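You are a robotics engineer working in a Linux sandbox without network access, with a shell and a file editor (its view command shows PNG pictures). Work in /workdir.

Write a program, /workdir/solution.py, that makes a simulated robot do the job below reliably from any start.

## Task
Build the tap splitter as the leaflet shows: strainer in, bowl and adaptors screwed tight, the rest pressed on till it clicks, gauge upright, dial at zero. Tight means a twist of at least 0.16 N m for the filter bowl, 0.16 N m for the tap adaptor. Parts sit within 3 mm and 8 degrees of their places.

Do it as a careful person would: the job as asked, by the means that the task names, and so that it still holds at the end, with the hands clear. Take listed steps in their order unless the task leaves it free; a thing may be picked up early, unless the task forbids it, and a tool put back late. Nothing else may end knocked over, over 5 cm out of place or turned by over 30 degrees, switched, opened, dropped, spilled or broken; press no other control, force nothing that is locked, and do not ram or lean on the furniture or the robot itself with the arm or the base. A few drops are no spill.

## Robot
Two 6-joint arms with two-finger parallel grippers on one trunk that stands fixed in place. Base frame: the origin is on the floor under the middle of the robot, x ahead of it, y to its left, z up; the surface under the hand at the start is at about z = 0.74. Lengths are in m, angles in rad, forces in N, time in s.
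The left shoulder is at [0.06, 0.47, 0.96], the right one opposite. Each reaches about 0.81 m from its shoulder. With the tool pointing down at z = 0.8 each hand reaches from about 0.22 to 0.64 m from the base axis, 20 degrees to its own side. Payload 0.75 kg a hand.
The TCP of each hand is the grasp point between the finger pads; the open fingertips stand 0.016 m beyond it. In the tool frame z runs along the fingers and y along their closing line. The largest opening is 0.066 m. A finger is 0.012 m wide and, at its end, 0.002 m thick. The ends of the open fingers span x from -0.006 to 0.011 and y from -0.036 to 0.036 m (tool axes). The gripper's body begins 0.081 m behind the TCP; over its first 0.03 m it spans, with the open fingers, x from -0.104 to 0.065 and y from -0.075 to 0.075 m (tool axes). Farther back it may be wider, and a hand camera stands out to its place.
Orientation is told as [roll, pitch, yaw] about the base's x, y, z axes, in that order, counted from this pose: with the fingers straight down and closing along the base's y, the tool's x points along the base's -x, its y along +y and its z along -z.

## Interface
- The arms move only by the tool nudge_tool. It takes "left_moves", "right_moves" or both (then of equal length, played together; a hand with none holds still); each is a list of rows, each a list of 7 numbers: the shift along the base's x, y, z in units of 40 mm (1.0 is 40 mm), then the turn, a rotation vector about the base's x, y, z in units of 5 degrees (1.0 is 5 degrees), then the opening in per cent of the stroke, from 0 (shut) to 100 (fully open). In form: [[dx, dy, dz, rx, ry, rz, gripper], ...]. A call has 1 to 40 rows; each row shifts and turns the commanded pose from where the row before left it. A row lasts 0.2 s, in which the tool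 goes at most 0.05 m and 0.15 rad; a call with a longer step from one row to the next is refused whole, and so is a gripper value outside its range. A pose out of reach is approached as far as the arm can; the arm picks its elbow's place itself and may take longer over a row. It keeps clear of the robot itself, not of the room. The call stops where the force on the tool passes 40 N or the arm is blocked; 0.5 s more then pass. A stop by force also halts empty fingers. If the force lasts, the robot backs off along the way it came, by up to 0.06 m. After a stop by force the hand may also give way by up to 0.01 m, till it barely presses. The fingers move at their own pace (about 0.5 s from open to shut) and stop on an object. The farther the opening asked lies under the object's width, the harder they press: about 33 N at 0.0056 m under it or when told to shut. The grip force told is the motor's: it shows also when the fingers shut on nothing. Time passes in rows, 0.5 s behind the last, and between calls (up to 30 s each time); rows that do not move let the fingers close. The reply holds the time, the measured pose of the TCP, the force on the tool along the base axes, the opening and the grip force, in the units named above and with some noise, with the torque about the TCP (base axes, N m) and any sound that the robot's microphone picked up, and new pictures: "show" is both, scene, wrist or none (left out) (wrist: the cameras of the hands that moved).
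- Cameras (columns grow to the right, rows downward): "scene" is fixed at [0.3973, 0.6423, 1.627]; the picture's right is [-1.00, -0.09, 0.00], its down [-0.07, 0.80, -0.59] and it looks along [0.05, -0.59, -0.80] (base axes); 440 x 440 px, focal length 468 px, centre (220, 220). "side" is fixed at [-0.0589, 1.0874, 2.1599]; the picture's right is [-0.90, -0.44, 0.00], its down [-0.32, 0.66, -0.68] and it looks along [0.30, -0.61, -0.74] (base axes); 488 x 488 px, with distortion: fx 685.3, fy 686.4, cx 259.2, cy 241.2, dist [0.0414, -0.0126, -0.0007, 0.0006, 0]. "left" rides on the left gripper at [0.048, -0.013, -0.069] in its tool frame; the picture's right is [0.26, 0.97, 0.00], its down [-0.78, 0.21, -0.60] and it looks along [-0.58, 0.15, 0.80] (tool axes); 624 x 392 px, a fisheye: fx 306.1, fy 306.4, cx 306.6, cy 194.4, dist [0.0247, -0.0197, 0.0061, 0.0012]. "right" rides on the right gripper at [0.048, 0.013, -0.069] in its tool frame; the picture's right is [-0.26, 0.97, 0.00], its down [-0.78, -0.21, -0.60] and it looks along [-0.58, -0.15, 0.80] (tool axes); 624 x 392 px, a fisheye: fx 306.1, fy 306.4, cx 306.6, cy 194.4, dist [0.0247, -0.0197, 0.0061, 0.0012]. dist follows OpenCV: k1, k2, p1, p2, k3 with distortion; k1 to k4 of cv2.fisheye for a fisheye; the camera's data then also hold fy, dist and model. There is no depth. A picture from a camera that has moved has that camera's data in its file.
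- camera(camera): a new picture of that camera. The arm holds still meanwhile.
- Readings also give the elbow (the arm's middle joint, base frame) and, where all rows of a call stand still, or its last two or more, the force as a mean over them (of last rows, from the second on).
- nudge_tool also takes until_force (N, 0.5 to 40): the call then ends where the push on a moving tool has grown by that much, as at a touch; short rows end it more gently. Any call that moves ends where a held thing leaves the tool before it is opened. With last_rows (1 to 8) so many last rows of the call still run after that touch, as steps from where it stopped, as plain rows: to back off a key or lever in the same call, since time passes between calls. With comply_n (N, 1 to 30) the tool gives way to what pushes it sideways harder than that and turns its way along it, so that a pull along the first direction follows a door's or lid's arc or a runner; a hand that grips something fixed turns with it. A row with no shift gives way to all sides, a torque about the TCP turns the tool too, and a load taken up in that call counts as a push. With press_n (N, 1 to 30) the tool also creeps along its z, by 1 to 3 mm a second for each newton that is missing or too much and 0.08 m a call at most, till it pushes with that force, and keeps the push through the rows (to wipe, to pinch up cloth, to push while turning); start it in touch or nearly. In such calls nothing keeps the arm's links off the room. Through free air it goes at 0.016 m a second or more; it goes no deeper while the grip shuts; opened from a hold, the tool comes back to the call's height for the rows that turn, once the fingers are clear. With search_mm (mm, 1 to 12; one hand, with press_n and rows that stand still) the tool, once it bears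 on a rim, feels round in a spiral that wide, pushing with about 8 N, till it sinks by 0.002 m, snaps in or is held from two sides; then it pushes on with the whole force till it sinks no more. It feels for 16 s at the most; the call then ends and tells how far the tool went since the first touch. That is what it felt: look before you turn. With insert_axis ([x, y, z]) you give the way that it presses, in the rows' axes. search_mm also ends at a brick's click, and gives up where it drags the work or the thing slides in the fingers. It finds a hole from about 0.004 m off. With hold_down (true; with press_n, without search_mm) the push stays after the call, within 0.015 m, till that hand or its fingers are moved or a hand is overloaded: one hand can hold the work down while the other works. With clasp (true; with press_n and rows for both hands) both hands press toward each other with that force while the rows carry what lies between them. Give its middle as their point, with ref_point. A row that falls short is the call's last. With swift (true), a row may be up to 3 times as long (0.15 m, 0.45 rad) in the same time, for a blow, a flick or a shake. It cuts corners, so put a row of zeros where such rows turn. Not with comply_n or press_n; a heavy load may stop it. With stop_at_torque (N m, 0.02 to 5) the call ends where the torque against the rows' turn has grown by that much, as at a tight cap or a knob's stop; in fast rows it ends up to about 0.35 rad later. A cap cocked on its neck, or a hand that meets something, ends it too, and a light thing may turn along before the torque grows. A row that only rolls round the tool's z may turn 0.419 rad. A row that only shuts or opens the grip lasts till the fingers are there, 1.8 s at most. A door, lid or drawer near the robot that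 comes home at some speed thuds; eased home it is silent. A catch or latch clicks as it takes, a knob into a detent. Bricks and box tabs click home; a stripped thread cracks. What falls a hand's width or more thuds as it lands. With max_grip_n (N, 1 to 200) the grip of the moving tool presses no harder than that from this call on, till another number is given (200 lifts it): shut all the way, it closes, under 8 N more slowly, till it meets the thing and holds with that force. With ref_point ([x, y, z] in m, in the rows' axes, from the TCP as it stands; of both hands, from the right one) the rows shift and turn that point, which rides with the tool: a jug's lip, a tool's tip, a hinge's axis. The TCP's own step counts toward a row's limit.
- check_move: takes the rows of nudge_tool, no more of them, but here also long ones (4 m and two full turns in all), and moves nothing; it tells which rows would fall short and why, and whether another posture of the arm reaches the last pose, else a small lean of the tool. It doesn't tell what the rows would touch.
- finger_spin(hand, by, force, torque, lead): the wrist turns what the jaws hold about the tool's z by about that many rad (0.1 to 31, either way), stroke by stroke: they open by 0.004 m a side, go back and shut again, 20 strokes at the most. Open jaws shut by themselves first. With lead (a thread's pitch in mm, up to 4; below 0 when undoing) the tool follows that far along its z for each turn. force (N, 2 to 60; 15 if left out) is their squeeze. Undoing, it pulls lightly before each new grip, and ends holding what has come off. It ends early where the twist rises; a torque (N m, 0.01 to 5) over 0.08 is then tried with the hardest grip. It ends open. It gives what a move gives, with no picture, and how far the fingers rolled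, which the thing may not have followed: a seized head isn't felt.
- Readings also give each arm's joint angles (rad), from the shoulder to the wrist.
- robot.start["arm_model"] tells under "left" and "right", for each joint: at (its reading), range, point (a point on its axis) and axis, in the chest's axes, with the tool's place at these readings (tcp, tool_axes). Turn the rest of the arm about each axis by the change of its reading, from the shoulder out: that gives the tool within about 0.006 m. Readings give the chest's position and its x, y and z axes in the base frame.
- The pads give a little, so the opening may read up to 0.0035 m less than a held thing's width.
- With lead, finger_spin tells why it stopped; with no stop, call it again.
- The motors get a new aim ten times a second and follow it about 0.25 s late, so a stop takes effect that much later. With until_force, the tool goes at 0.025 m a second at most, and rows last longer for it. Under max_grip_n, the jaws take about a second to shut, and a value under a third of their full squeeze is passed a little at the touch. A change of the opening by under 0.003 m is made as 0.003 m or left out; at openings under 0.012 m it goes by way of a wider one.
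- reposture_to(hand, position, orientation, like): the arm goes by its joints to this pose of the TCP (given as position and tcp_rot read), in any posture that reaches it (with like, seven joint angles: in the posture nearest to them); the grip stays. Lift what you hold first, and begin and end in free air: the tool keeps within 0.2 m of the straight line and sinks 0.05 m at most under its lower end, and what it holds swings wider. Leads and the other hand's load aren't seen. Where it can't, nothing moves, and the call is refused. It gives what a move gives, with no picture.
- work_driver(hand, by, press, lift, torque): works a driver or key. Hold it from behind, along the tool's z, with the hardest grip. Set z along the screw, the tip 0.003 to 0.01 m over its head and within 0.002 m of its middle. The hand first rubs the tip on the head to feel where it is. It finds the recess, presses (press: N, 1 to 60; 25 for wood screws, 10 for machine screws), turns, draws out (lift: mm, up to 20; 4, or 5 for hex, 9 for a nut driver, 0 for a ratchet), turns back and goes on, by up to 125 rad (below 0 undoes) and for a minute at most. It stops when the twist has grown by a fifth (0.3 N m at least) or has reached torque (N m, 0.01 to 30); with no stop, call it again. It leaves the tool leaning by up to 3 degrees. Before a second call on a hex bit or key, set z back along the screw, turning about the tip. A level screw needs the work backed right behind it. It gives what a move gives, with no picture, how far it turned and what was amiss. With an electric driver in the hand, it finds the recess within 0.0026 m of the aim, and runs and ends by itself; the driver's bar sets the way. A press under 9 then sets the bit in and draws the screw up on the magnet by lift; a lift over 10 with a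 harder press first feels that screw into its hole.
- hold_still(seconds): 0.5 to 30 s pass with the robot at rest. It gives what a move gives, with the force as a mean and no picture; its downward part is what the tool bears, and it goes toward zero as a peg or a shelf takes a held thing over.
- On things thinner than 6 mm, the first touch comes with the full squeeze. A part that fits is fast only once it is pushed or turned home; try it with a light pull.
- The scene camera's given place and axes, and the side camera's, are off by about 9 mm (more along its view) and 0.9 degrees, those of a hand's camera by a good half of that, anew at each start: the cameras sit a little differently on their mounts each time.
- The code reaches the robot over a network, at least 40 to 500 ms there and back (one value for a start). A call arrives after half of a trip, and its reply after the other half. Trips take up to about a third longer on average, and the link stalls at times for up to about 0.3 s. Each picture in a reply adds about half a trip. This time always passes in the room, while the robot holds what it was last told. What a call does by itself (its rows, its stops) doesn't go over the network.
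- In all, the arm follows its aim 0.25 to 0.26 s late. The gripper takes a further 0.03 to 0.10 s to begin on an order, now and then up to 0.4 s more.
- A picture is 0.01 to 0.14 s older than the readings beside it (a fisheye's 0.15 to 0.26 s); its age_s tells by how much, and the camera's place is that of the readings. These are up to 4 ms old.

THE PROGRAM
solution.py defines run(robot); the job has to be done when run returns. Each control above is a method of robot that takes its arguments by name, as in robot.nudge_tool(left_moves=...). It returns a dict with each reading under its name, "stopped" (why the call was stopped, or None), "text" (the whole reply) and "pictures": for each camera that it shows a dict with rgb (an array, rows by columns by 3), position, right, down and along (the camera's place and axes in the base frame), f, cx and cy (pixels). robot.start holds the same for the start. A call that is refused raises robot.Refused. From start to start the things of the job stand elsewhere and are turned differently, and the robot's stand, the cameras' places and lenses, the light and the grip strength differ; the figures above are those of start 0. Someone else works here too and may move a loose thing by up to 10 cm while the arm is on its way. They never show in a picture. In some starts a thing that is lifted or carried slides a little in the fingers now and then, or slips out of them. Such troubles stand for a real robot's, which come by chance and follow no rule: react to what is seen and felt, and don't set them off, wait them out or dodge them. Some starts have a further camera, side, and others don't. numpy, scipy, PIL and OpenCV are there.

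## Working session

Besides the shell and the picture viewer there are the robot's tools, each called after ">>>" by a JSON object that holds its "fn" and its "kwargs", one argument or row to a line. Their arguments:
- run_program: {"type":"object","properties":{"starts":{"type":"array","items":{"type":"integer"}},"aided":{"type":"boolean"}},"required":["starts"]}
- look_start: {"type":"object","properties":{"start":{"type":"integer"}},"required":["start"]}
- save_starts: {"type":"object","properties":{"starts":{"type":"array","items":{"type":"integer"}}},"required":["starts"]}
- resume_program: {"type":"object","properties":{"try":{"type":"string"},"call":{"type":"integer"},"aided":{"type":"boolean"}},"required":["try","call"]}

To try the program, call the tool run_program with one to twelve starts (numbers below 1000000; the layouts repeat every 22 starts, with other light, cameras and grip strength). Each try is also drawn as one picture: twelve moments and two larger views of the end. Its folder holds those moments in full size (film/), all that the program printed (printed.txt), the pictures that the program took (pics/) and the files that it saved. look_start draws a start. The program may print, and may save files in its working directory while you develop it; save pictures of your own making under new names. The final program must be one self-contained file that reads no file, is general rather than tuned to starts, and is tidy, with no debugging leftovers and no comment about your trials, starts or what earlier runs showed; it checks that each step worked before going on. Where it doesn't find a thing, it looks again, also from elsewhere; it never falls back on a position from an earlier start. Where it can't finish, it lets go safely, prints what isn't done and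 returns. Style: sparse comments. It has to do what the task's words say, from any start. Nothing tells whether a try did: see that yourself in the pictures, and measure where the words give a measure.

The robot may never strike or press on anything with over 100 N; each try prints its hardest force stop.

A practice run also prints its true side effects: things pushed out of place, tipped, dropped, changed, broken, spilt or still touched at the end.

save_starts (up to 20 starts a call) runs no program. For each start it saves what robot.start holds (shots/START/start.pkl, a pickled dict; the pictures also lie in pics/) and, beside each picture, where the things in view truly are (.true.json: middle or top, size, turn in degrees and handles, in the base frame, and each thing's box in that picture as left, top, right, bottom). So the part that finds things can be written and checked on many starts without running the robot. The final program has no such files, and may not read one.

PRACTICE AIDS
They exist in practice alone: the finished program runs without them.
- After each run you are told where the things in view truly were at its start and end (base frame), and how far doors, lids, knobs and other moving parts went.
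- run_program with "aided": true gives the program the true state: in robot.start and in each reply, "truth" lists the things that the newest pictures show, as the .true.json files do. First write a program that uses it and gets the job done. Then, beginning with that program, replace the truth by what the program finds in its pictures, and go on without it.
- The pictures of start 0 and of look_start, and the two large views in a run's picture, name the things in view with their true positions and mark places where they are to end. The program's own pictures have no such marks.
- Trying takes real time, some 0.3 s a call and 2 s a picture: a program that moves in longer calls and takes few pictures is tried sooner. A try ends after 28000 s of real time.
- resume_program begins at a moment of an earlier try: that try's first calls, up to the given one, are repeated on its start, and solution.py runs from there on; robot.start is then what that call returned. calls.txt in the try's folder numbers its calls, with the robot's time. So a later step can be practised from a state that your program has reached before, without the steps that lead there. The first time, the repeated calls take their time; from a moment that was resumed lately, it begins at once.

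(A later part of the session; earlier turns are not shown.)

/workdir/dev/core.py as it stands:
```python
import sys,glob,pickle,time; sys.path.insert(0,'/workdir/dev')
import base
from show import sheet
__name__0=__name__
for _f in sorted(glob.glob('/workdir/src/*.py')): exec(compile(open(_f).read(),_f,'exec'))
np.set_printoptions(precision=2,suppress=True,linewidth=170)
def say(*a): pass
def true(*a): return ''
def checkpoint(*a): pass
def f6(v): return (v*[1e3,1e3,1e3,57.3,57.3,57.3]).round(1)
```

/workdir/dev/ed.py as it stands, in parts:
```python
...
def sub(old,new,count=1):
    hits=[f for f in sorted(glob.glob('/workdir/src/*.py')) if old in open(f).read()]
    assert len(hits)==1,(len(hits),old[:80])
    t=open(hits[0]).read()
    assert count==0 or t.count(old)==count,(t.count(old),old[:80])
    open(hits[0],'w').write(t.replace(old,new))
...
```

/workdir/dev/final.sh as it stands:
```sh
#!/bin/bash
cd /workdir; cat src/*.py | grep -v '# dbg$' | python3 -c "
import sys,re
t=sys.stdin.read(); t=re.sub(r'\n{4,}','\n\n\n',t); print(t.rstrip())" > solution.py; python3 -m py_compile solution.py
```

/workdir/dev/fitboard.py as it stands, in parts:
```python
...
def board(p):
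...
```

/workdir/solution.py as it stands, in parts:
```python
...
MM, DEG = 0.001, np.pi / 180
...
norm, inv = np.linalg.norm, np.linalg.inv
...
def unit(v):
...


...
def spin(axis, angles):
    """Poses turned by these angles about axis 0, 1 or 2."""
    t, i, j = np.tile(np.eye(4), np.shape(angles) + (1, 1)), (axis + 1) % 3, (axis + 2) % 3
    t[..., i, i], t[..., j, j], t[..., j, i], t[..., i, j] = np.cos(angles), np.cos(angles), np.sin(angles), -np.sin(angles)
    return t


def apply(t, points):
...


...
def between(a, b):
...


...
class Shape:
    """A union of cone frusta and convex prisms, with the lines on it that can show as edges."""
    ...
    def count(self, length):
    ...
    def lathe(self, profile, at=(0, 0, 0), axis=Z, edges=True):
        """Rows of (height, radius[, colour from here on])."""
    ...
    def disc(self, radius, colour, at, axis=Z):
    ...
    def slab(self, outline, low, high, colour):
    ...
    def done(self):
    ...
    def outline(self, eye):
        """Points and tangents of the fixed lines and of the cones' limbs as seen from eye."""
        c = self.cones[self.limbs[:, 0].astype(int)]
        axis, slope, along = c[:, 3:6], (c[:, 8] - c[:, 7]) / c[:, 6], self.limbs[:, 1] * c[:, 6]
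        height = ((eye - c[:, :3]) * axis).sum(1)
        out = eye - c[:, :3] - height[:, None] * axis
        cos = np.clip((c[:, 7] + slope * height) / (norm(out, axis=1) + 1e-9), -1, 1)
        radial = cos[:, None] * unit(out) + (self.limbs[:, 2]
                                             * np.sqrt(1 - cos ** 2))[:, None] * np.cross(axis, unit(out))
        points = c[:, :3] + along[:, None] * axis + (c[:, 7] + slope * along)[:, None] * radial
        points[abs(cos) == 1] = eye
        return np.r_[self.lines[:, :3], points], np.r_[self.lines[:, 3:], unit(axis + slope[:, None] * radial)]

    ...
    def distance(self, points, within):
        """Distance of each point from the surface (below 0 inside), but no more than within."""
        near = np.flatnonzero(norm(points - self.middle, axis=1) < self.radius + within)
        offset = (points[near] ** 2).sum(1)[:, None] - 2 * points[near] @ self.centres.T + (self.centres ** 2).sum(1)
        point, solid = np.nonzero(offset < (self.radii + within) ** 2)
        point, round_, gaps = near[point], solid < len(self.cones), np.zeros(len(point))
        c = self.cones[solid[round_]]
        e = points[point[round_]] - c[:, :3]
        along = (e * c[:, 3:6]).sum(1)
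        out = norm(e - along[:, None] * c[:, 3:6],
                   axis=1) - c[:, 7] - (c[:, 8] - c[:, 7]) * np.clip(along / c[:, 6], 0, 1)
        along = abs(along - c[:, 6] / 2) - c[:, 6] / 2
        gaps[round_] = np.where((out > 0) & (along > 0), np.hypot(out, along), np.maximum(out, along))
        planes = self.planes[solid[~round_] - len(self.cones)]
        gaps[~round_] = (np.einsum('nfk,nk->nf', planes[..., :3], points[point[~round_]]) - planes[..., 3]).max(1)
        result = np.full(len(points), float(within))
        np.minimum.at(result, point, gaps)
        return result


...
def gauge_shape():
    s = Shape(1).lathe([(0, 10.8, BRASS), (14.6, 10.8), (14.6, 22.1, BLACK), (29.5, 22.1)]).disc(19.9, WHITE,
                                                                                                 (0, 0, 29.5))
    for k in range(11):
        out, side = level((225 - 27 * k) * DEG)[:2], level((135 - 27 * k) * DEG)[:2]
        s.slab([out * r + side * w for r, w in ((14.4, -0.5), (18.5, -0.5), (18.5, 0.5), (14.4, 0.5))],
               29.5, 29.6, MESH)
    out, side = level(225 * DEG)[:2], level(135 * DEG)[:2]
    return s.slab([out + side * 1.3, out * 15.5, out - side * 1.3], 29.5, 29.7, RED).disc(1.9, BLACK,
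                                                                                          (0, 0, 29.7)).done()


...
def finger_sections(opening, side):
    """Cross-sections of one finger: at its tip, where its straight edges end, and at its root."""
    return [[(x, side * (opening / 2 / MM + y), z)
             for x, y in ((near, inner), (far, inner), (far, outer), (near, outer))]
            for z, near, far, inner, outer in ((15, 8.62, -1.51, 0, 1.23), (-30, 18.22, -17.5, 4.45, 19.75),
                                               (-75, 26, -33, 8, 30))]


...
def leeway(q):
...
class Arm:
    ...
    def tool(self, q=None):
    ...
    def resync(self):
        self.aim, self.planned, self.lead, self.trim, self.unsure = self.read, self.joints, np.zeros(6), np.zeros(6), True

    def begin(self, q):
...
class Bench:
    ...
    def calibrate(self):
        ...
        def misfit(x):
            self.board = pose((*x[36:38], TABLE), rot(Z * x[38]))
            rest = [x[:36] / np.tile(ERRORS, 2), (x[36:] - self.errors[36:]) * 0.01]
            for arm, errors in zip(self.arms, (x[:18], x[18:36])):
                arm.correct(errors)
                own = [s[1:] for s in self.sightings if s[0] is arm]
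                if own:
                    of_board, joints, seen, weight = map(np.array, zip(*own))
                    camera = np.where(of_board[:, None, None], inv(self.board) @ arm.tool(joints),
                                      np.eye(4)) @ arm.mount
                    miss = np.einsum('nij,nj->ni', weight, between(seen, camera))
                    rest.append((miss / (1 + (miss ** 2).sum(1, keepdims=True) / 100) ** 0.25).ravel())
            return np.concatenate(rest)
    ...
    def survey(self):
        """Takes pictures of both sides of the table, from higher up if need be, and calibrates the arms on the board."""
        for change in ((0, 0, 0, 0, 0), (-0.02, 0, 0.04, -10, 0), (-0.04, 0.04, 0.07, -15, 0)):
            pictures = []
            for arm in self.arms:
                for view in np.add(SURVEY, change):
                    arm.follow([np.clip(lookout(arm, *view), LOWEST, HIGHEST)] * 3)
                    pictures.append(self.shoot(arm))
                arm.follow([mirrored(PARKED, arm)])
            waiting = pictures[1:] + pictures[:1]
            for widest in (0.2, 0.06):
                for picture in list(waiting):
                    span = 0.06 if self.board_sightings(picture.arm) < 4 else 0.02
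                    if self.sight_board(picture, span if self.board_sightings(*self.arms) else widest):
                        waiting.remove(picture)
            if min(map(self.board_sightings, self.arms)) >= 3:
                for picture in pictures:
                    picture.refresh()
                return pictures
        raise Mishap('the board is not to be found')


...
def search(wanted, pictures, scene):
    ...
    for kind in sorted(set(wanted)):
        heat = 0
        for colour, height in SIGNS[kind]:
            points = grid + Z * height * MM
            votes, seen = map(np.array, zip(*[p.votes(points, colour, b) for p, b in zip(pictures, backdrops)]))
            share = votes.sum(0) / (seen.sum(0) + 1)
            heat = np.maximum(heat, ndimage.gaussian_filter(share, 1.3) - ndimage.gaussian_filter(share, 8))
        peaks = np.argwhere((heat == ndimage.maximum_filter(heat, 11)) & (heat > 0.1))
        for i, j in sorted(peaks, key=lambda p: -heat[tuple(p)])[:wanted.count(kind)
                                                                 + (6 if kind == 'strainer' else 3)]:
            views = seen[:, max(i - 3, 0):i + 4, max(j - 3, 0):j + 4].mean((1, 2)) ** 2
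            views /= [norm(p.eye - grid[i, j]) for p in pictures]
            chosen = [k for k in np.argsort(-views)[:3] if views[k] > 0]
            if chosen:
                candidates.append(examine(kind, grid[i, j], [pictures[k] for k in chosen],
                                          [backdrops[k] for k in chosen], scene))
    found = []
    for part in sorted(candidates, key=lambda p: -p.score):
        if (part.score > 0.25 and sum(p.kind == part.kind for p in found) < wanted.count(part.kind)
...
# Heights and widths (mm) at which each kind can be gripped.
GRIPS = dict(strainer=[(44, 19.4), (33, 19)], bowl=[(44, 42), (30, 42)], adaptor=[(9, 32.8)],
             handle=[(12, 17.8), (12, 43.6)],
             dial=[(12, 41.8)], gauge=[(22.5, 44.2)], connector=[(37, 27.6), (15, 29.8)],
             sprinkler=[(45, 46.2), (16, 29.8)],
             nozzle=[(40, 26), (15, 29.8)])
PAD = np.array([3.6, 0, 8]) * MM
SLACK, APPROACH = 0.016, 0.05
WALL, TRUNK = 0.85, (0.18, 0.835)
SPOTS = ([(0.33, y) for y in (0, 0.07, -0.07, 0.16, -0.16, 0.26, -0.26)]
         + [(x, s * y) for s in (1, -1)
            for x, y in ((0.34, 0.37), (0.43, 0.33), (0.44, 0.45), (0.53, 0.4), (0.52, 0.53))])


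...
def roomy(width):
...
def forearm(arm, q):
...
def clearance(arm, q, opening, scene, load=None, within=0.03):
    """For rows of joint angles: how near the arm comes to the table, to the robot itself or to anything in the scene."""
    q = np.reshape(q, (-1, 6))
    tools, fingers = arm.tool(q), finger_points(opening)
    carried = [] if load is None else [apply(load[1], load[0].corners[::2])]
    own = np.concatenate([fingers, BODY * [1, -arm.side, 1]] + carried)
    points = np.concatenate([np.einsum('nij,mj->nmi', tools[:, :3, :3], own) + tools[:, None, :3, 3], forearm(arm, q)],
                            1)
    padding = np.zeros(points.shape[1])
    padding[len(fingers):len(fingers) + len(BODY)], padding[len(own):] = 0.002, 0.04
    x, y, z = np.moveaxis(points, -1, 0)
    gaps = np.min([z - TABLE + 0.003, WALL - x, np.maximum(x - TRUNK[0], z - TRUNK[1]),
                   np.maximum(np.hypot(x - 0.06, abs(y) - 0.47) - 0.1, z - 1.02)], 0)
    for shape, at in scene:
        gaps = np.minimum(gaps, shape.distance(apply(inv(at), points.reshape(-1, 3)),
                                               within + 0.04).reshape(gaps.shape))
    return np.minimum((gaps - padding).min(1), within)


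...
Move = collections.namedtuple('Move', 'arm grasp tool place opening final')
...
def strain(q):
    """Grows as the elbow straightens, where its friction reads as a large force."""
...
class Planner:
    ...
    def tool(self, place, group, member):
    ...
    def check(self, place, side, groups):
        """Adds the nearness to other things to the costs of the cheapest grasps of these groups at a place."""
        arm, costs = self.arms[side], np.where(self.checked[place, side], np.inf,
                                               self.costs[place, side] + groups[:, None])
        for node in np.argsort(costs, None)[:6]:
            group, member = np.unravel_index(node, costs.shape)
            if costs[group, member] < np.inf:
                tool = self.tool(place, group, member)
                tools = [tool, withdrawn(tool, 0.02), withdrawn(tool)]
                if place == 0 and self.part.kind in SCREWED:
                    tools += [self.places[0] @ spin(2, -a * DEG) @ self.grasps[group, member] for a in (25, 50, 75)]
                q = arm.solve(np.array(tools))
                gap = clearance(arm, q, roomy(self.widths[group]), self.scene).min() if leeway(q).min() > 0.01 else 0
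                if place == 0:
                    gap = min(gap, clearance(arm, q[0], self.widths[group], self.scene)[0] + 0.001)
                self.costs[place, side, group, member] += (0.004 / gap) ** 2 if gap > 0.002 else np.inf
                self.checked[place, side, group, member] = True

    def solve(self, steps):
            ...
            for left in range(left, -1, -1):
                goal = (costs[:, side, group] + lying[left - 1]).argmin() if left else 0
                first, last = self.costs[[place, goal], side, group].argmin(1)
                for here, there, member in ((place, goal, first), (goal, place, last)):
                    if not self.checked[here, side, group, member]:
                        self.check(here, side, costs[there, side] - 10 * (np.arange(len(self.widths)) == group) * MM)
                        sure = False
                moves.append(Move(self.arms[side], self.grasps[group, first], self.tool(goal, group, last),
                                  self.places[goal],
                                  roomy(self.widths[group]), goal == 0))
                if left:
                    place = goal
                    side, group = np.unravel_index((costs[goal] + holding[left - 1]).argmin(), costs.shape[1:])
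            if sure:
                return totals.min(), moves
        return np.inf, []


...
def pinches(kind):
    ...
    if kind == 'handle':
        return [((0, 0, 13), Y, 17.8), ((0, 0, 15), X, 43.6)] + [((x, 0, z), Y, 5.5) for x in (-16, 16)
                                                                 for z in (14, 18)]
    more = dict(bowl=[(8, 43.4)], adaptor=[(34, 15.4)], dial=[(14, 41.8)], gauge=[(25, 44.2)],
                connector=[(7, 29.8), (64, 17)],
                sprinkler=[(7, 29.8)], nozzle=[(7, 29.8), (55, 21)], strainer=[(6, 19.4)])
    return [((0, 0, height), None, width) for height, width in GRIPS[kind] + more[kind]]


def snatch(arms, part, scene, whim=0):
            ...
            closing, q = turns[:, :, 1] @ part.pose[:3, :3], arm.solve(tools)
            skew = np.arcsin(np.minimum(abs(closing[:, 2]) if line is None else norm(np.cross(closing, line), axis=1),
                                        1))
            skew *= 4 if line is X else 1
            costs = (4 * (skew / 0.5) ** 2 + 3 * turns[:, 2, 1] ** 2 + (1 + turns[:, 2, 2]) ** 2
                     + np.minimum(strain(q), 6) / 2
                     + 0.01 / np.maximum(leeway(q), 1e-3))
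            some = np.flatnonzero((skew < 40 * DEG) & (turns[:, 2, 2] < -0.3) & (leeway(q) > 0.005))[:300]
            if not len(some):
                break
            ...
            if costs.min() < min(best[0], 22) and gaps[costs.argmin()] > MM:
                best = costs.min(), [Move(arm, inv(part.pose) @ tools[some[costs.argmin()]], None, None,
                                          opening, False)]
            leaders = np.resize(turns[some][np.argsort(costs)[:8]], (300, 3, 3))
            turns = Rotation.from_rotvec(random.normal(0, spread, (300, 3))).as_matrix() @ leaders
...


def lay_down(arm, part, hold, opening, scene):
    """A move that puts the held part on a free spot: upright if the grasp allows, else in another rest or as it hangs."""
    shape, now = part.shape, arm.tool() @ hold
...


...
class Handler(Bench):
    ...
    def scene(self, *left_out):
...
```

```bash
cd /workdir; cat dev/ed.py; cp -r src /tmp/src_before2; cp solution.py /tmp/solution_before2.py
cat > /tmp/tidy.py <<'EOF'
import glob
def sub(old, new):
    hits = [f for f in sorted(glob.glob('/workdir/src/*.py')) if old in open(f).read()]
    assert len(hits) == 1, (hits, old)
    t = open(hits[0]).read()
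    assert t.count(old) == 1, old
    open(hits[0], 'w').write(t.replace(old, new))

sub("""    t[..., i, i], t[..., j, j], t[..., j, i], t[..., i, j] = np.cos(angles), np.cos(angles), np.sin(angles), -np.sin(angles)
""", """    t[..., i, i] = t[..., j, j] = np.cos(angles)
    t[..., j, i], t[..., i, j] = np.sin(angles), -np.sin(angles)
""")
sub("""        radial = cos[:, None] * unit(out) + (self.limbs[:, 2]
                                             * np.sqrt(1 - cos ** 2))[:, None] * np.cross(axis, unit(out))
""", """        sin = self.limbs[:, 2] * np.sqrt(1 - cos ** 2)
        radial = cos[:, None] * unit(out) + sin[:, None] * np.cross(axis, unit(out))
""")
sub("""        out = norm(e - along[:, None] * c[:, 3:6],
                   axis=1) - c[:, 7] - (c[:, 8] - c[:, 7]) * np.clip(along / c[:, 6], 0, 1)
""", """        out = norm(e - along[:, None] * c[:, 3:6], axis=1) - c[:, 7]
        out -= (c[:, 8] - c[:, 7]) * np.clip(along / c[:, 6], 0, 1)
""")
sub("""    s = Shape(1).lathe([(0, 10.8, BRASS), (14.6, 10.8), (14.6, 22.1, BLACK), (29.5, 22.1)]).disc(19.9, WHITE,
                                                                                                 (0, 0, 29.5))
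""", """    s = Shape(1).lathe([(0, 10.8, BRASS), (14.6, 10.8), (14.6, 22.1, BLACK), (29.5, 22.1)])
    s.disc(19.9, WHITE, (0, 0, 29.5))
""")
sub("""    return s.slab([out + side * 1.3, out * 15.5, out - side * 1.3], 29.5, 29.7, RED).disc(1.9, BLACK,
                                                                                          (0, 0, 29.7)).done()
""", """    s.slab([out + side * 1.3, out * 15.5, out - side * 1.3], 29.5, 29.7, RED)
    return s.disc(1.9, BLACK, (0, 0, 29.7)).done()
""")
sub("""    return [[(x, side * (opening / 2 / MM + y), z)
             for x, y in ((near, inner), (far, inner), (far, outer), (near, outer))]
            for z, near, far, inner, outer in ((15, 8.62, -1.51, 0, 1.23), (-30, 18.22, -17.5, 4.45, 19.75),
                                               (-75, 26, -33, 8, 30))]
""", """    half = opening / 2 / MM
    sections = (15, 8.62, -1.51, 0, 1.23), (-30, 18.22, -17.5, 4.45, 19.75), (-75, 26, -33, 8, 30)
    return [[(x, side * (half + y), z) for x, y in ((near, inner), (far, inner), (far, outer), (near, outer))]
            for z, near, far, inner, outer in sections]
""")
sub("""        self.aim, self.planned, self.lead, self.trim, self.unsure = self.read, self.joints, np.zeros(6), np.zeros(6), True
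""", """        self.aim, self.planned, self.unsure = self.read, self.joints, True
        self.lead, self.trim = np.zeros(6), np.zeros(6)
""")
sub("""                    camera = np.where(of_board[:, None, None], inv(self.board) @ arm.tool(joints),
                                      np.eye(4)) @ arm.mount
                    miss = np.einsum('nij,nj->ni', weight, between(seen, camera))
""", """                    tool = np.where(of_board[:, None, None], inv(self.board) @ arm.tool(joints), np.eye(4))
                    miss = np.einsum('nij,nj->ni', weight, between(seen, tool @ arm.mount))
""")
sub('''"""Takes pictures of both sides of the table, from higher up if need be, and calibrates the arms on the board."""''',
    '''"""Takes pictures of the whole table, from higher up if need be, and calibrates the arms on the board."""''')
sub("""        for i, j in sorted(peaks, key=lambda p: -heat[tuple(p)])[:wanted.count(kind)
                                                                 + (6 if kind == 'strainer' else 3)]:
""", """        count = wanted.count(kind) + (6 if kind == 'strainer' else 3)
        for i, j in sorted(peaks, key=lambda p: -heat[tuple(p)])[:count]:
""")
sub("""GRIPS = dict(strainer=[(44, 19.4), (33, 19)], bowl=[(44, 42), (30, 42)], adaptor=[(9, 32.8)],
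             handle=[(12, 17.8), (12, 43.6)],
             dial=[(12, 41.8)], gauge=[(22.5, 44.2)], connector=[(37, 27.6), (15, 29.8)],
             sprinkler=[(45, 46.2), (16, 29.8)],
             nozzle=[(40, 26), (15, 29.8)])
""", """GRIPS = dict(strainer=[(44, 19.4), (33, 19)], bowl=[(44, 42), (30, 42)], adaptor=[(9, 32.8)],
             handle=[(12, 17.8), (12, 43.6)], dial=[(12, 41.8)], gauge=[(22.5, 44.2)],
             connector=[(37, 27.6), (15, 29.8)], sprinkler=[(45, 46.2), (16, 29.8)], nozzle=[(40, 26), (15, 29.8)])
""")
sub("""SPOTS = ([(0.33, y) for y in (0, 0.07, -0.07, 0.16, -0.16, 0.26, -0.26)]
         + [(x, s * y) for s in (1, -1)
            for x, y in ((0.34, 0.37), (0.43, 0.33), (0.44, 0.45), (0.53, 0.4), (0.52, 0.53))])
""", """# Places on the table where a part may be put down for a new grasp.
SPOTS = [(0.33, y) for y in (0, 0.07, -0.07, 0.16, -0.16, 0.26, -0.26)] + [
    (x, s * y) for s in (1, -1) for x, y in ((0.34, 0.37), (0.43, 0.33), (0.44, 0.45), (0.53, 0.4), (0.52, 0.53))]
""")
sub('''"""For rows of joint angles: how near the arm comes to the table, to the robot itself or to anything in the scene."""''',
    '''"""For rows of joint angles: how near the arm comes to the table, the robot itself or anything in the scene."""''')
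sub("""    points = np.concatenate([np.einsum('nij,mj->nmi', tools[:, :3, :3], own) + tools[:, None, :3, 3], forearm(arm, q)],
                            1)
""", """    hand = np.einsum('nij,mj->nmi', tools[:, :3, :3], own) + tools[:, None, :3, 3]
    points = np.concatenate([hand, forearm(arm, q)], 1)
""")
sub("""        gaps = np.minimum(gaps, shape.distance(apply(inv(at), points.reshape(-1, 3)),
                                               within + 0.04).reshape(gaps.shape))
""", """        distances = shape.distance(apply(inv(at), points.reshape(-1, 3)), within + 0.04)
        gaps = np.minimum(gaps, distances.reshape(gaps.shape))
""")
sub("""        arm, costs = self.arms[side], np.where(self.checked[place, side], np.inf,
                                               self.costs[place, side] + groups[:, None])
""", """        arm = self.arms[side]
        costs = np.where(self.checked[place, side], np.inf, self.costs[place, side] + groups[:, None])
""")
sub("""                                  self.places[goal],
                                  roomy(self.widths[group]), goal == 0))
""", """                                  self.places[goal], roomy(self.widths[group]), goal == 0))
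""")
sub("""        return [((0, 0, 13), Y, 17.8), ((0, 0, 15), X, 43.6)] + [((x, 0, z), Y, 5.5) for x in (-16, 16)
                                                                 for z in (14, 18)]
    more = dict(bowl=[(8, 43.4)], adaptor=[(34, 15.4)], dial=[(14, 41.8)], gauge=[(25, 44.2)],
                connector=[(7, 29.8), (64, 17)],
                sprinkler=[(7, 29.8)], nozzle=[(7, 29.8), (55, 21)], strainer=[(6, 19.4)])
""", """        wings = [((x, 0, z), Y, 5.5) for x in (-16, 16) for z in (14, 18)]
        return [((0, 0, 13), Y, 17.8), ((0, 0, 15), X, 43.6)] + wings
    more = dict(strainer=[(6, 19.4)], bowl=[(8, 43.4)], adaptor=[(34, 15.4)], dial=[(14, 41.8)], gauge=[(25, 44.2)],
                connector=[(7, 29.8), (64, 17)], sprinkler=[(7, 29.8)], nozzle=[(7, 29.8), (55, 21)])
""")
sub("""            skew = np.arcsin(np.minimum(abs(closing[:, 2]) if line is None else norm(np.cross(closing, line), axis=1),
                                        1))
            skew *= 4 if line is X else 1
            costs = (4 * (skew / 0.5) ** 2 + 3 * turns[:, 2, 1] ** 2 + (1 + turns[:, 2, 2]) ** 2
                     + np.minimum(strain(q), 6) / 2
                     + 0.01 / np.maximum(leeway(q), 1e-3))
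""", """            sine = abs(closing[:, 2]) if line is None else norm(np.cross(closing, line), axis=1)
            skew = np.arcsin(np.minimum(sine, 1)) * (4 if line is X else 1)
            costs = (4 * (skew / 0.5) ** 2 + 3 * turns[:, 2, 1] ** 2 + (1 + turns[:, 2, 2]) ** 2
                     + np.minimum(strain(q), 6) / 2 + 0.01 / np.maximum(leeway(q), 1e-3))
""")
sub("""                best = costs.min(), [Move(arm, inv(part.pose) @ tools[some[costs.argmin()]], None, None,
                                          opening, False)]
""", """                grasp = inv(part.pose) @ tools[some[costs.argmin()]]
                best = costs.min(), [Move(arm, grasp, None, None, opening, False)]
""")
sub('''"""A move that puts the held part on a free spot: upright if the grasp allows, else in another rest or as it hangs."""''',
    '''"""A move that puts the held part on a free spot: upright if the grasp allows, else lying or as it hangs."""''')
EOF
python3 /tmp/tidy.py && dev/final.sh && awk 'length>120{print FILENAME": "FNR": "length}' solution.py; diff /tmp/solution_before2.py solution.py | head -150; python3 -m pyflakes solution.py 2>&1 | head; grep -n "dbg\|truth\|start0\|open(" solution.py
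```

```text
import glob
def sub(old,new,count=1):
    hits=[f for f in sorted(glob.glob('/workdir/src/*.py')) if old in open(f).read()]
    assert len(hits)==1,(len(hits),old[:80])
    t=open(hits[0]).read()
    assert count==0 or t.count(old)==count,(t.count(old),old[:80])
    open(hits[0],'w').write(t.replace(old,new))
def between_marks(a,b,new):
    hits=[f for f in sorted(glob.glob('/workdir/src/*.py')) if a in open(f).read()]
    assert len(hits)==1,(len(hits),a)
    t=open(hits[0]).read(); i=t.index(a); j=t.index(b,i+1) if b else len(t)
    open(hits[0],'w').write(t[:i]+new+t[j:])
65c65,66
<     t[..., i, i], t[..., j, j], t[..., j, i], t[..., i, j] = np.cos(angles), np.cos(angles), np.sin(angles), -np.sin(angles)
---
>     t[..., i, i] = t[..., j, j] = np.cos(angles)
>     t[..., j, i], t[..., i, j] = np.sin(angles), -np.sin(angles)
178,179c179,180
<         radial = cos[:, None] * unit(out) + (self.limbs[:, 2]
<                                              * np.sqrt(1 - cos ** 2))[:, None] * np.cross(axis, unit(out))
---
>         sin = self.limbs[:, 2] * np.sqrt(1 - cos ** 2)
>         radial = cos[:, None] * unit(out) + sin[:, None] * np.cross(axis, unit(out))
222,223c223,224
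<         out = norm(e - along[:, None] * c[:, 3:6],
<                    axis=1) - c[:, 7] - (c[:, 8] - c[:, 7]) * np.clip(along / c[:, 6], 0, 1)
---
>         out = norm(e - along[:, None] * c[:, 3:6], axis=1) - c[:, 7]
>         out -= (c[:, 8] - c[:, 7]) * np.clip(along / c[:, 6], 0, 1)
284,285c285,286
<     s = Shape(1).lathe([(0, 10.8, BRASS), (14.6, 10.8), (14.6, 22.1, BLACK), (29.5, 22.1)]).disc(19.9, WHITE,
<                                                                                                  (0, 0, 29.5))
---
>     s = Shape(1).lathe([(0, 10.8, BRASS), (14.6, 10.8), (14.6, 22.1, BLACK), (29.5, 22.1)])
>     s.disc(19.9, WHITE, (0, 0, 29.5))
291,292c292,293
<     return s.slab([out + side * 1.3, out * 15.5, out - side * 1.3], 29.5, 29.7, RED).disc(1.9, BLACK,
<                                                                                           (0, 0, 29.7)).done()
---
>     s.slab([out + side * 1.3, out * 15.5, out - side * 1.3], 29.5, 29.7, RED)
>     return s.disc(1.9, BLACK, (0, 0, 29.7)).done()
301,304c302,305
<     return [[(x, side * (opening / 2 / MM + y), z)
<              for x, y in ((near, inner), (far, inner), (far, outer), (near, outer))]
<             for z, near, far, inner, outer in ((15, 8.62, -1.51, 0, 1.23), (-30, 18.22, -17.5, 4.45, 19.75),
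<                                                (-75, 26, -33, 8, 30))]
---
>     half = opening / 2 / MM
>     sections = (15, 8.62, -1.51, 0, 1.23), (-30, 18.22, -17.5, 4.45, 19.75), (-75, 26, -33, 8, 30)
>     return [[(x, side * (half + y), z) for x, y in ((near, inner), (far, inner), (far, outer), (near, outer))]
>             for z, near, far, inner, outer in sections]
450c451,452
<         self.aim, self.planned, self.lead, self.trim, self.unsure = self.read, self.joints, np.zeros(6), np.zeros(6), True
---
>         self.aim, self.planned, self.unsure = self.read, self.joints, True
>         self.lead, self.trim = np.zeros(6), np.zeros(6)
752,754c754,755
<                     camera = np.where(of_board[:, None, None], inv(self.board) @ arm.tool(joints),
<                                       np.eye(4)) @ arm.mount
<                     miss = np.einsum('nij,nj->ni', weight, between(seen, camera))
---
>                     tool = np.where(of_board[:, None, None], inv(self.board) @ arm.tool(joints), np.eye(4))
>                     miss = np.einsum('nij,nj->ni', weight, between(seen, tool @ arm.mount))
794c795
<         """Takes pictures of both sides of the table, from higher up if need be, and calibrates the arms on the board."""
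---
>         """Takes pictures of the whole table, from higher up if need be, and calibrates the arms on the board."""
907,908c908,909
<         for i, j in sorted(peaks, key=lambda p: -heat[tuple(p)])[:wanted.count(kind)
<                                                                  + (6 if kind == 'strainer' else 3)]:
---
>         count = wanted.count(kind) + (6 if kind == 'strainer' else 3)
>         for i, j in sorted(peaks, key=lambda p: -heat[tuple(p)])[:count]:
927,930c928,929
<              handle=[(12, 17.8), (12, 43.6)],
<              dial=[(12, 41.8)], gauge=[(22.5, 44.2)], connector=[(37, 27.6), (15, 29.8)],
<              sprinkler=[(45, 46.2), (16, 29.8)],
<              nozzle=[(40, 26), (15, 29.8)])
---
>              handle=[(12, 17.8), (12, 43.6)], dial=[(12, 41.8)], gauge=[(22.5, 44.2)],
>              connector=[(37, 27.6), (15, 29.8)], sprinkler=[(45, 46.2), (16, 29.8)], nozzle=[(40, 26), (15, 29.8)])
934,936c933,935
< SPOTS = ([(0.33, y) for y in (0, 0.07, -0.07, 0.16, -0.16, 0.26, -0.26)]
<          + [(x, s * y) for s in (1, -1)
<             for x, y in ((0.34, 0.37), (0.43, 0.33), (0.44, 0.45), (0.53, 0.4), (0.52, 0.53))])
---
> # Places on the table where a part may be put down for a new grasp.
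> SPOTS = [(0.33, y) for y in (0, 0.07, -0.07, 0.16, -0.16, 0.26, -0.26)] + [
>     (x, s * y) for s in (1, -1) for x, y in ((0.34, 0.37), (0.43, 0.33), (0.44, 0.45), (0.53, 0.4), (0.52, 0.53))]
975c974
<     """For rows of joint angles: how near the arm comes to the table, to the robot itself or to anything in the scene."""
---
>     """For rows of joint angles: how near the arm comes to the table, the robot itself or anything in the scene."""
980,981c979,980
<     points = np.concatenate([np.einsum('nij,mj->nmi', tools[:, :3, :3], own) + tools[:, None, :3, 3], forearm(arm, q)],
<                             1)
---
>     hand = np.einsum('nij,mj->nmi', tools[:, :3, :3], own) + tools[:, None, :3, 3]
>     points = np.concatenate([hand, forearm(arm, q)], 1)
988,989c987,988
<         gaps = np.minimum(gaps, shape.distance(apply(inv(at), points.reshape(-1, 3)),
<                                                within + 0.04).reshape(gaps.shape))
---
>         distances = shape.distance(apply(inv(at), points.reshape(-1, 3)), within + 0.04)
>         gaps = np.minimum(gaps, distances.reshape(gaps.shape))
1085,1086c1084,1085
<         arm, costs = self.arms[side], np.where(self.checked[place, side], np.inf,
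<                                                self.costs[place, side] + groups[:, None])
---
>         arm = self.arms[side]
>         costs = np.where(self.checked[place, side], np.inf, self.costs[place, side] + groups[:, None])
1123,1124c1122
<                                   self.places[goal],
<                                   roomy(self.widths[group]), goal == 0))
---
>                                   self.places[goal], roomy(self.widths[group]), goal == 0))
1142,1146c1140,1143
<         return [((0, 0, 13), Y, 17.8), ((0, 0, 15), X, 43.6)] + [((x, 0, z), Y, 5.5) for x in (-16, 16)
<                                                                  for z in (14, 18)]
<     more = dict(bowl=[(8, 43.4)], adaptor=[(34, 15.4)], dial=[(14, 41.8)], gauge=[(25, 44.2)],
<                 connector=[(7, 29.8), (64, 17)],
<                 sprinkler=[(7, 29.8)], nozzle=[(7, 29.8), (55, 21)], strainer=[(6, 19.4)])
---
>         wings = [((x, 0, z), Y, 5.5) for x in (-16, 16) for z in (14, 18)]
>         return [((0, 0, 13), Y, 17.8), ((0, 0, 15), X, 43.6)] + wings
>     more = dict(strainer=[(6, 19.4)], bowl=[(8, 43.4)], adaptor=[(34, 15.4)], dial=[(14, 41.8)], gauge=[(25, 44.2)],
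>                 connector=[(7, 29.8), (64, 17)], sprinkler=[(7, 29.8)], nozzle=[(7, 29.8), (55, 21)])
1160,1162c1157,1158
<             skew = np.arcsin(np.minimum(abs(closing[:, 2]) if line is None else norm(np.cross(closing, line), axis=1),
<                                         1))
<             skew *= 4 if line is X else 1
---
>             sine = abs(closing[:, 2]) if line is None else norm(np.cross(closing, line), axis=1)
>             skew = np.arcsin(np.minimum(sine, 1)) * (4 if line is X else 1)
1164,1165c1160
<                      + np.minimum(strain(q), 6) / 2
<                      + 0.01 / np.maximum(leeway(q), 1e-3))
---
>                      + np.minimum(strain(q), 6) / 2 + 0.01 / np.maximum(leeway(q), 1e-3))
1175,1176c1170,1171
<                 best = costs.min(), [Move(arm, inv(part.pose) @ tools[some[costs.argmin()]], None, None,
<                                           opening, False)]
---
>                 grasp = inv(part.pose) @ tools[some[costs.argmin()]]
>                 best = costs.min(), [Move(arm, grasp, None, None, opening, False)]
1183c1178
<     """A move that puts the held part on a free spot: upright if the grasp allows, else in another rest or as it hangs."""
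---
>     """A move that puts the held part on a free spot: upright if the grasp allows, else lying or as it hangs."""
python3.13: No module named pyflakes
```

```bash
cd /workdir/dev; cat t30.py; cat t26.py; ls ../runs | tail -5
```

```text
from replay import *
import core
from multiprocessing import Pool
def one(run):
    R=Replay(run); b=Builder(R); b.calibrate_fingers(); ps=b.survey(); b.leaflet=state(run,36).leaflet; b.update(ps); o=state(run,36)
    return run+' %d '%len(b.parts)+' '.join('%s %.2f'%(p.kind[:3],p.score) for p in b.parts if p.kind in('connector','strainer','nozzle'))+' was '+' '.join('%s %.2f'%(p.kind[:3],p.score) for p in o.parts if p.kind in('connector','strainer','nozzle'))
if __name__=='__main__':
    for r in Pool(2).imap(one,sys.argv[1:]): print(r,flush=True)
from replay import *
from multiprocessing import Pool
def one(run):
    s=int(run.split('start')[1]); R=Replay(run); R.log=[(n,k,dict(r,stopped=r.get('stopped'))) for n,k,r in R.log]; b=Builder(R); b.take_stock(); out=[f'start {s} {len(b.parts)}']
    b.robot=None
    for a in b.arms: a.robot=None
    fitted=[]; t0=time.time(); txt=''
    for step in STEPS:
        seat=b.board@step.seat
        for part in [p for p in b.loose(step.kind) if p not in [f[0] for f in fitted]][:1]:
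            scene=b.scene(part,*(f[0] for f in fitted))+[(f[0].shape,f[1]) for f in fitted]
            c,moves=plan(b.arms,part,seat,scene); txt+=' %s %d(%.0f)'%(part.kind[:3],len(moves),c)
            if not moves:
                t1=time.time(); c,m=snatch(b.arms,part,b.scene(part)); t2=time.time()
                if m:
                    m=m[0]; tool=part.pose@m.grasp; q=m.arm.solve(tool); m.arm.joints=m.arm.solve(withdrawn(tool)); L=lay_down(m.arm,part,inv(m.grasp),m.opening,b.scene(part))
                    out.append(' '.join(map(str,('   ',part.kind,part.middle,'%.1f'%c,m.arm.hand,'w',round(m.opening*1e3),'gap %.1f'%(clearance(m.arm,q,min(STROKE,m.opening+SLACK),b.scene(part))[0]*1e3),'lean',round(angle(tool[:3,2],-Z)/DEG),'y',m.grasp[:3,1],q,'->',apply(L.place,part.shape.middle),round(angle(L.place[:3,2],Z)/DEG),'%.0fs %.0fs'%(t2-t1,time.time()-t2)))))
                else: out.append(f'    {part.kind} {part.middle} NONE')
            fitted.append((part,seat))
    out[0]+=txt+' %.0fs'%(time.time()-t0)
    return '\n'.join(out)
if __name__=='__main__':
    for r in Pool(2).imap(one,[f'021_start{s}' for s in sys.argv[1:]]): print(r,flush=True)
036_start38
036_start39
036_start40
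036_start42
036_start43
```

```bash
cd /workdir/dev; head -20 replay.py; (OMP_NUM_THREADS=1 timeout 500 python3 t30.py 035_start1 2>&1 | tail -5) & (OMP_NUM_THREADS=1 timeout 500 python3 t26.py 2 2>&1 | tail -8); wait; cd ..; tail -3 solution.py; grep -c "dbg" solution.py
```

```text
from core import *
from t4 import draw
import json,os
class Replay:
    """plays a logged try back, whatever is asked"""
    class Refused(Exception): pass
    def __init__(self,name):
        self.dir=sorted(glob.glob(f'/workdir/runs/{name}'))[0]
        self.start,self.log=pickle.load(open(self.dir+'/log.pkl','rb')); self.i=0
        files=[f for f in sorted(glob.glob(self.dir+'/pics/*.png'),key=lambda f:int(os.path.basename(f).split('_')[0])) if not os.path.basename(f).startswith('000')]
        k=0
        for n,kw,r in self.log:
            for cam,p in sorted((r.get('pictures') or {}).items()):
                p['file']=files[k]; assert cam in files[k],(cam,files[k]); k+=1
    def reply(self,i):
        n,kw,r=self.log[i]; r=dict(r)
        if r.get('pictures'): r['pictures']={c:dict(p,rgb=cv2.imread(p['file'])[:,:,::-1].copy()) for c,p in r['pictures'].items()}
        return r
    def __getattr__(self,name):
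        def call(**kw):
035_start1 13 noz 0.55 con 0.54 str 0.34 was noz 0.55 str 0.34
start 2 13 str 1(1) bow 2(8) ada 3(18) ada 3(19) ada 2(13) han 1(5) han 0(inf) han 0(inf) gau 2(10) dia 1(3) con 2(10) spr 1(2) noz 2(8) 32s
    handle [0.63 0.03 0.75] 13.9 left w 16 gap -0.4 lean 37 y [-0.24  0.84 -0.49] [-0.61  1.2   0.66 -0.08  0.67 -2.1 ] -> [0.33 0.07 0.75] 0 8s 0s
    handle [0.78 0.49 0.75] 1.1 left w 16 gap 12.8 lean 54 y [ 0.04 -1.    0.01] [ 0.15  1.15  0.91 -1.14  0.47  1.37] -> [0.34 0.37 0.75] 0 3s 0s
    except TROUBLES as trouble:
        builder.recover(trouble)
    print('Not done: ' + ', '.join(step.kind for step in left) if left else 'The tap splitter is built.')
0
```

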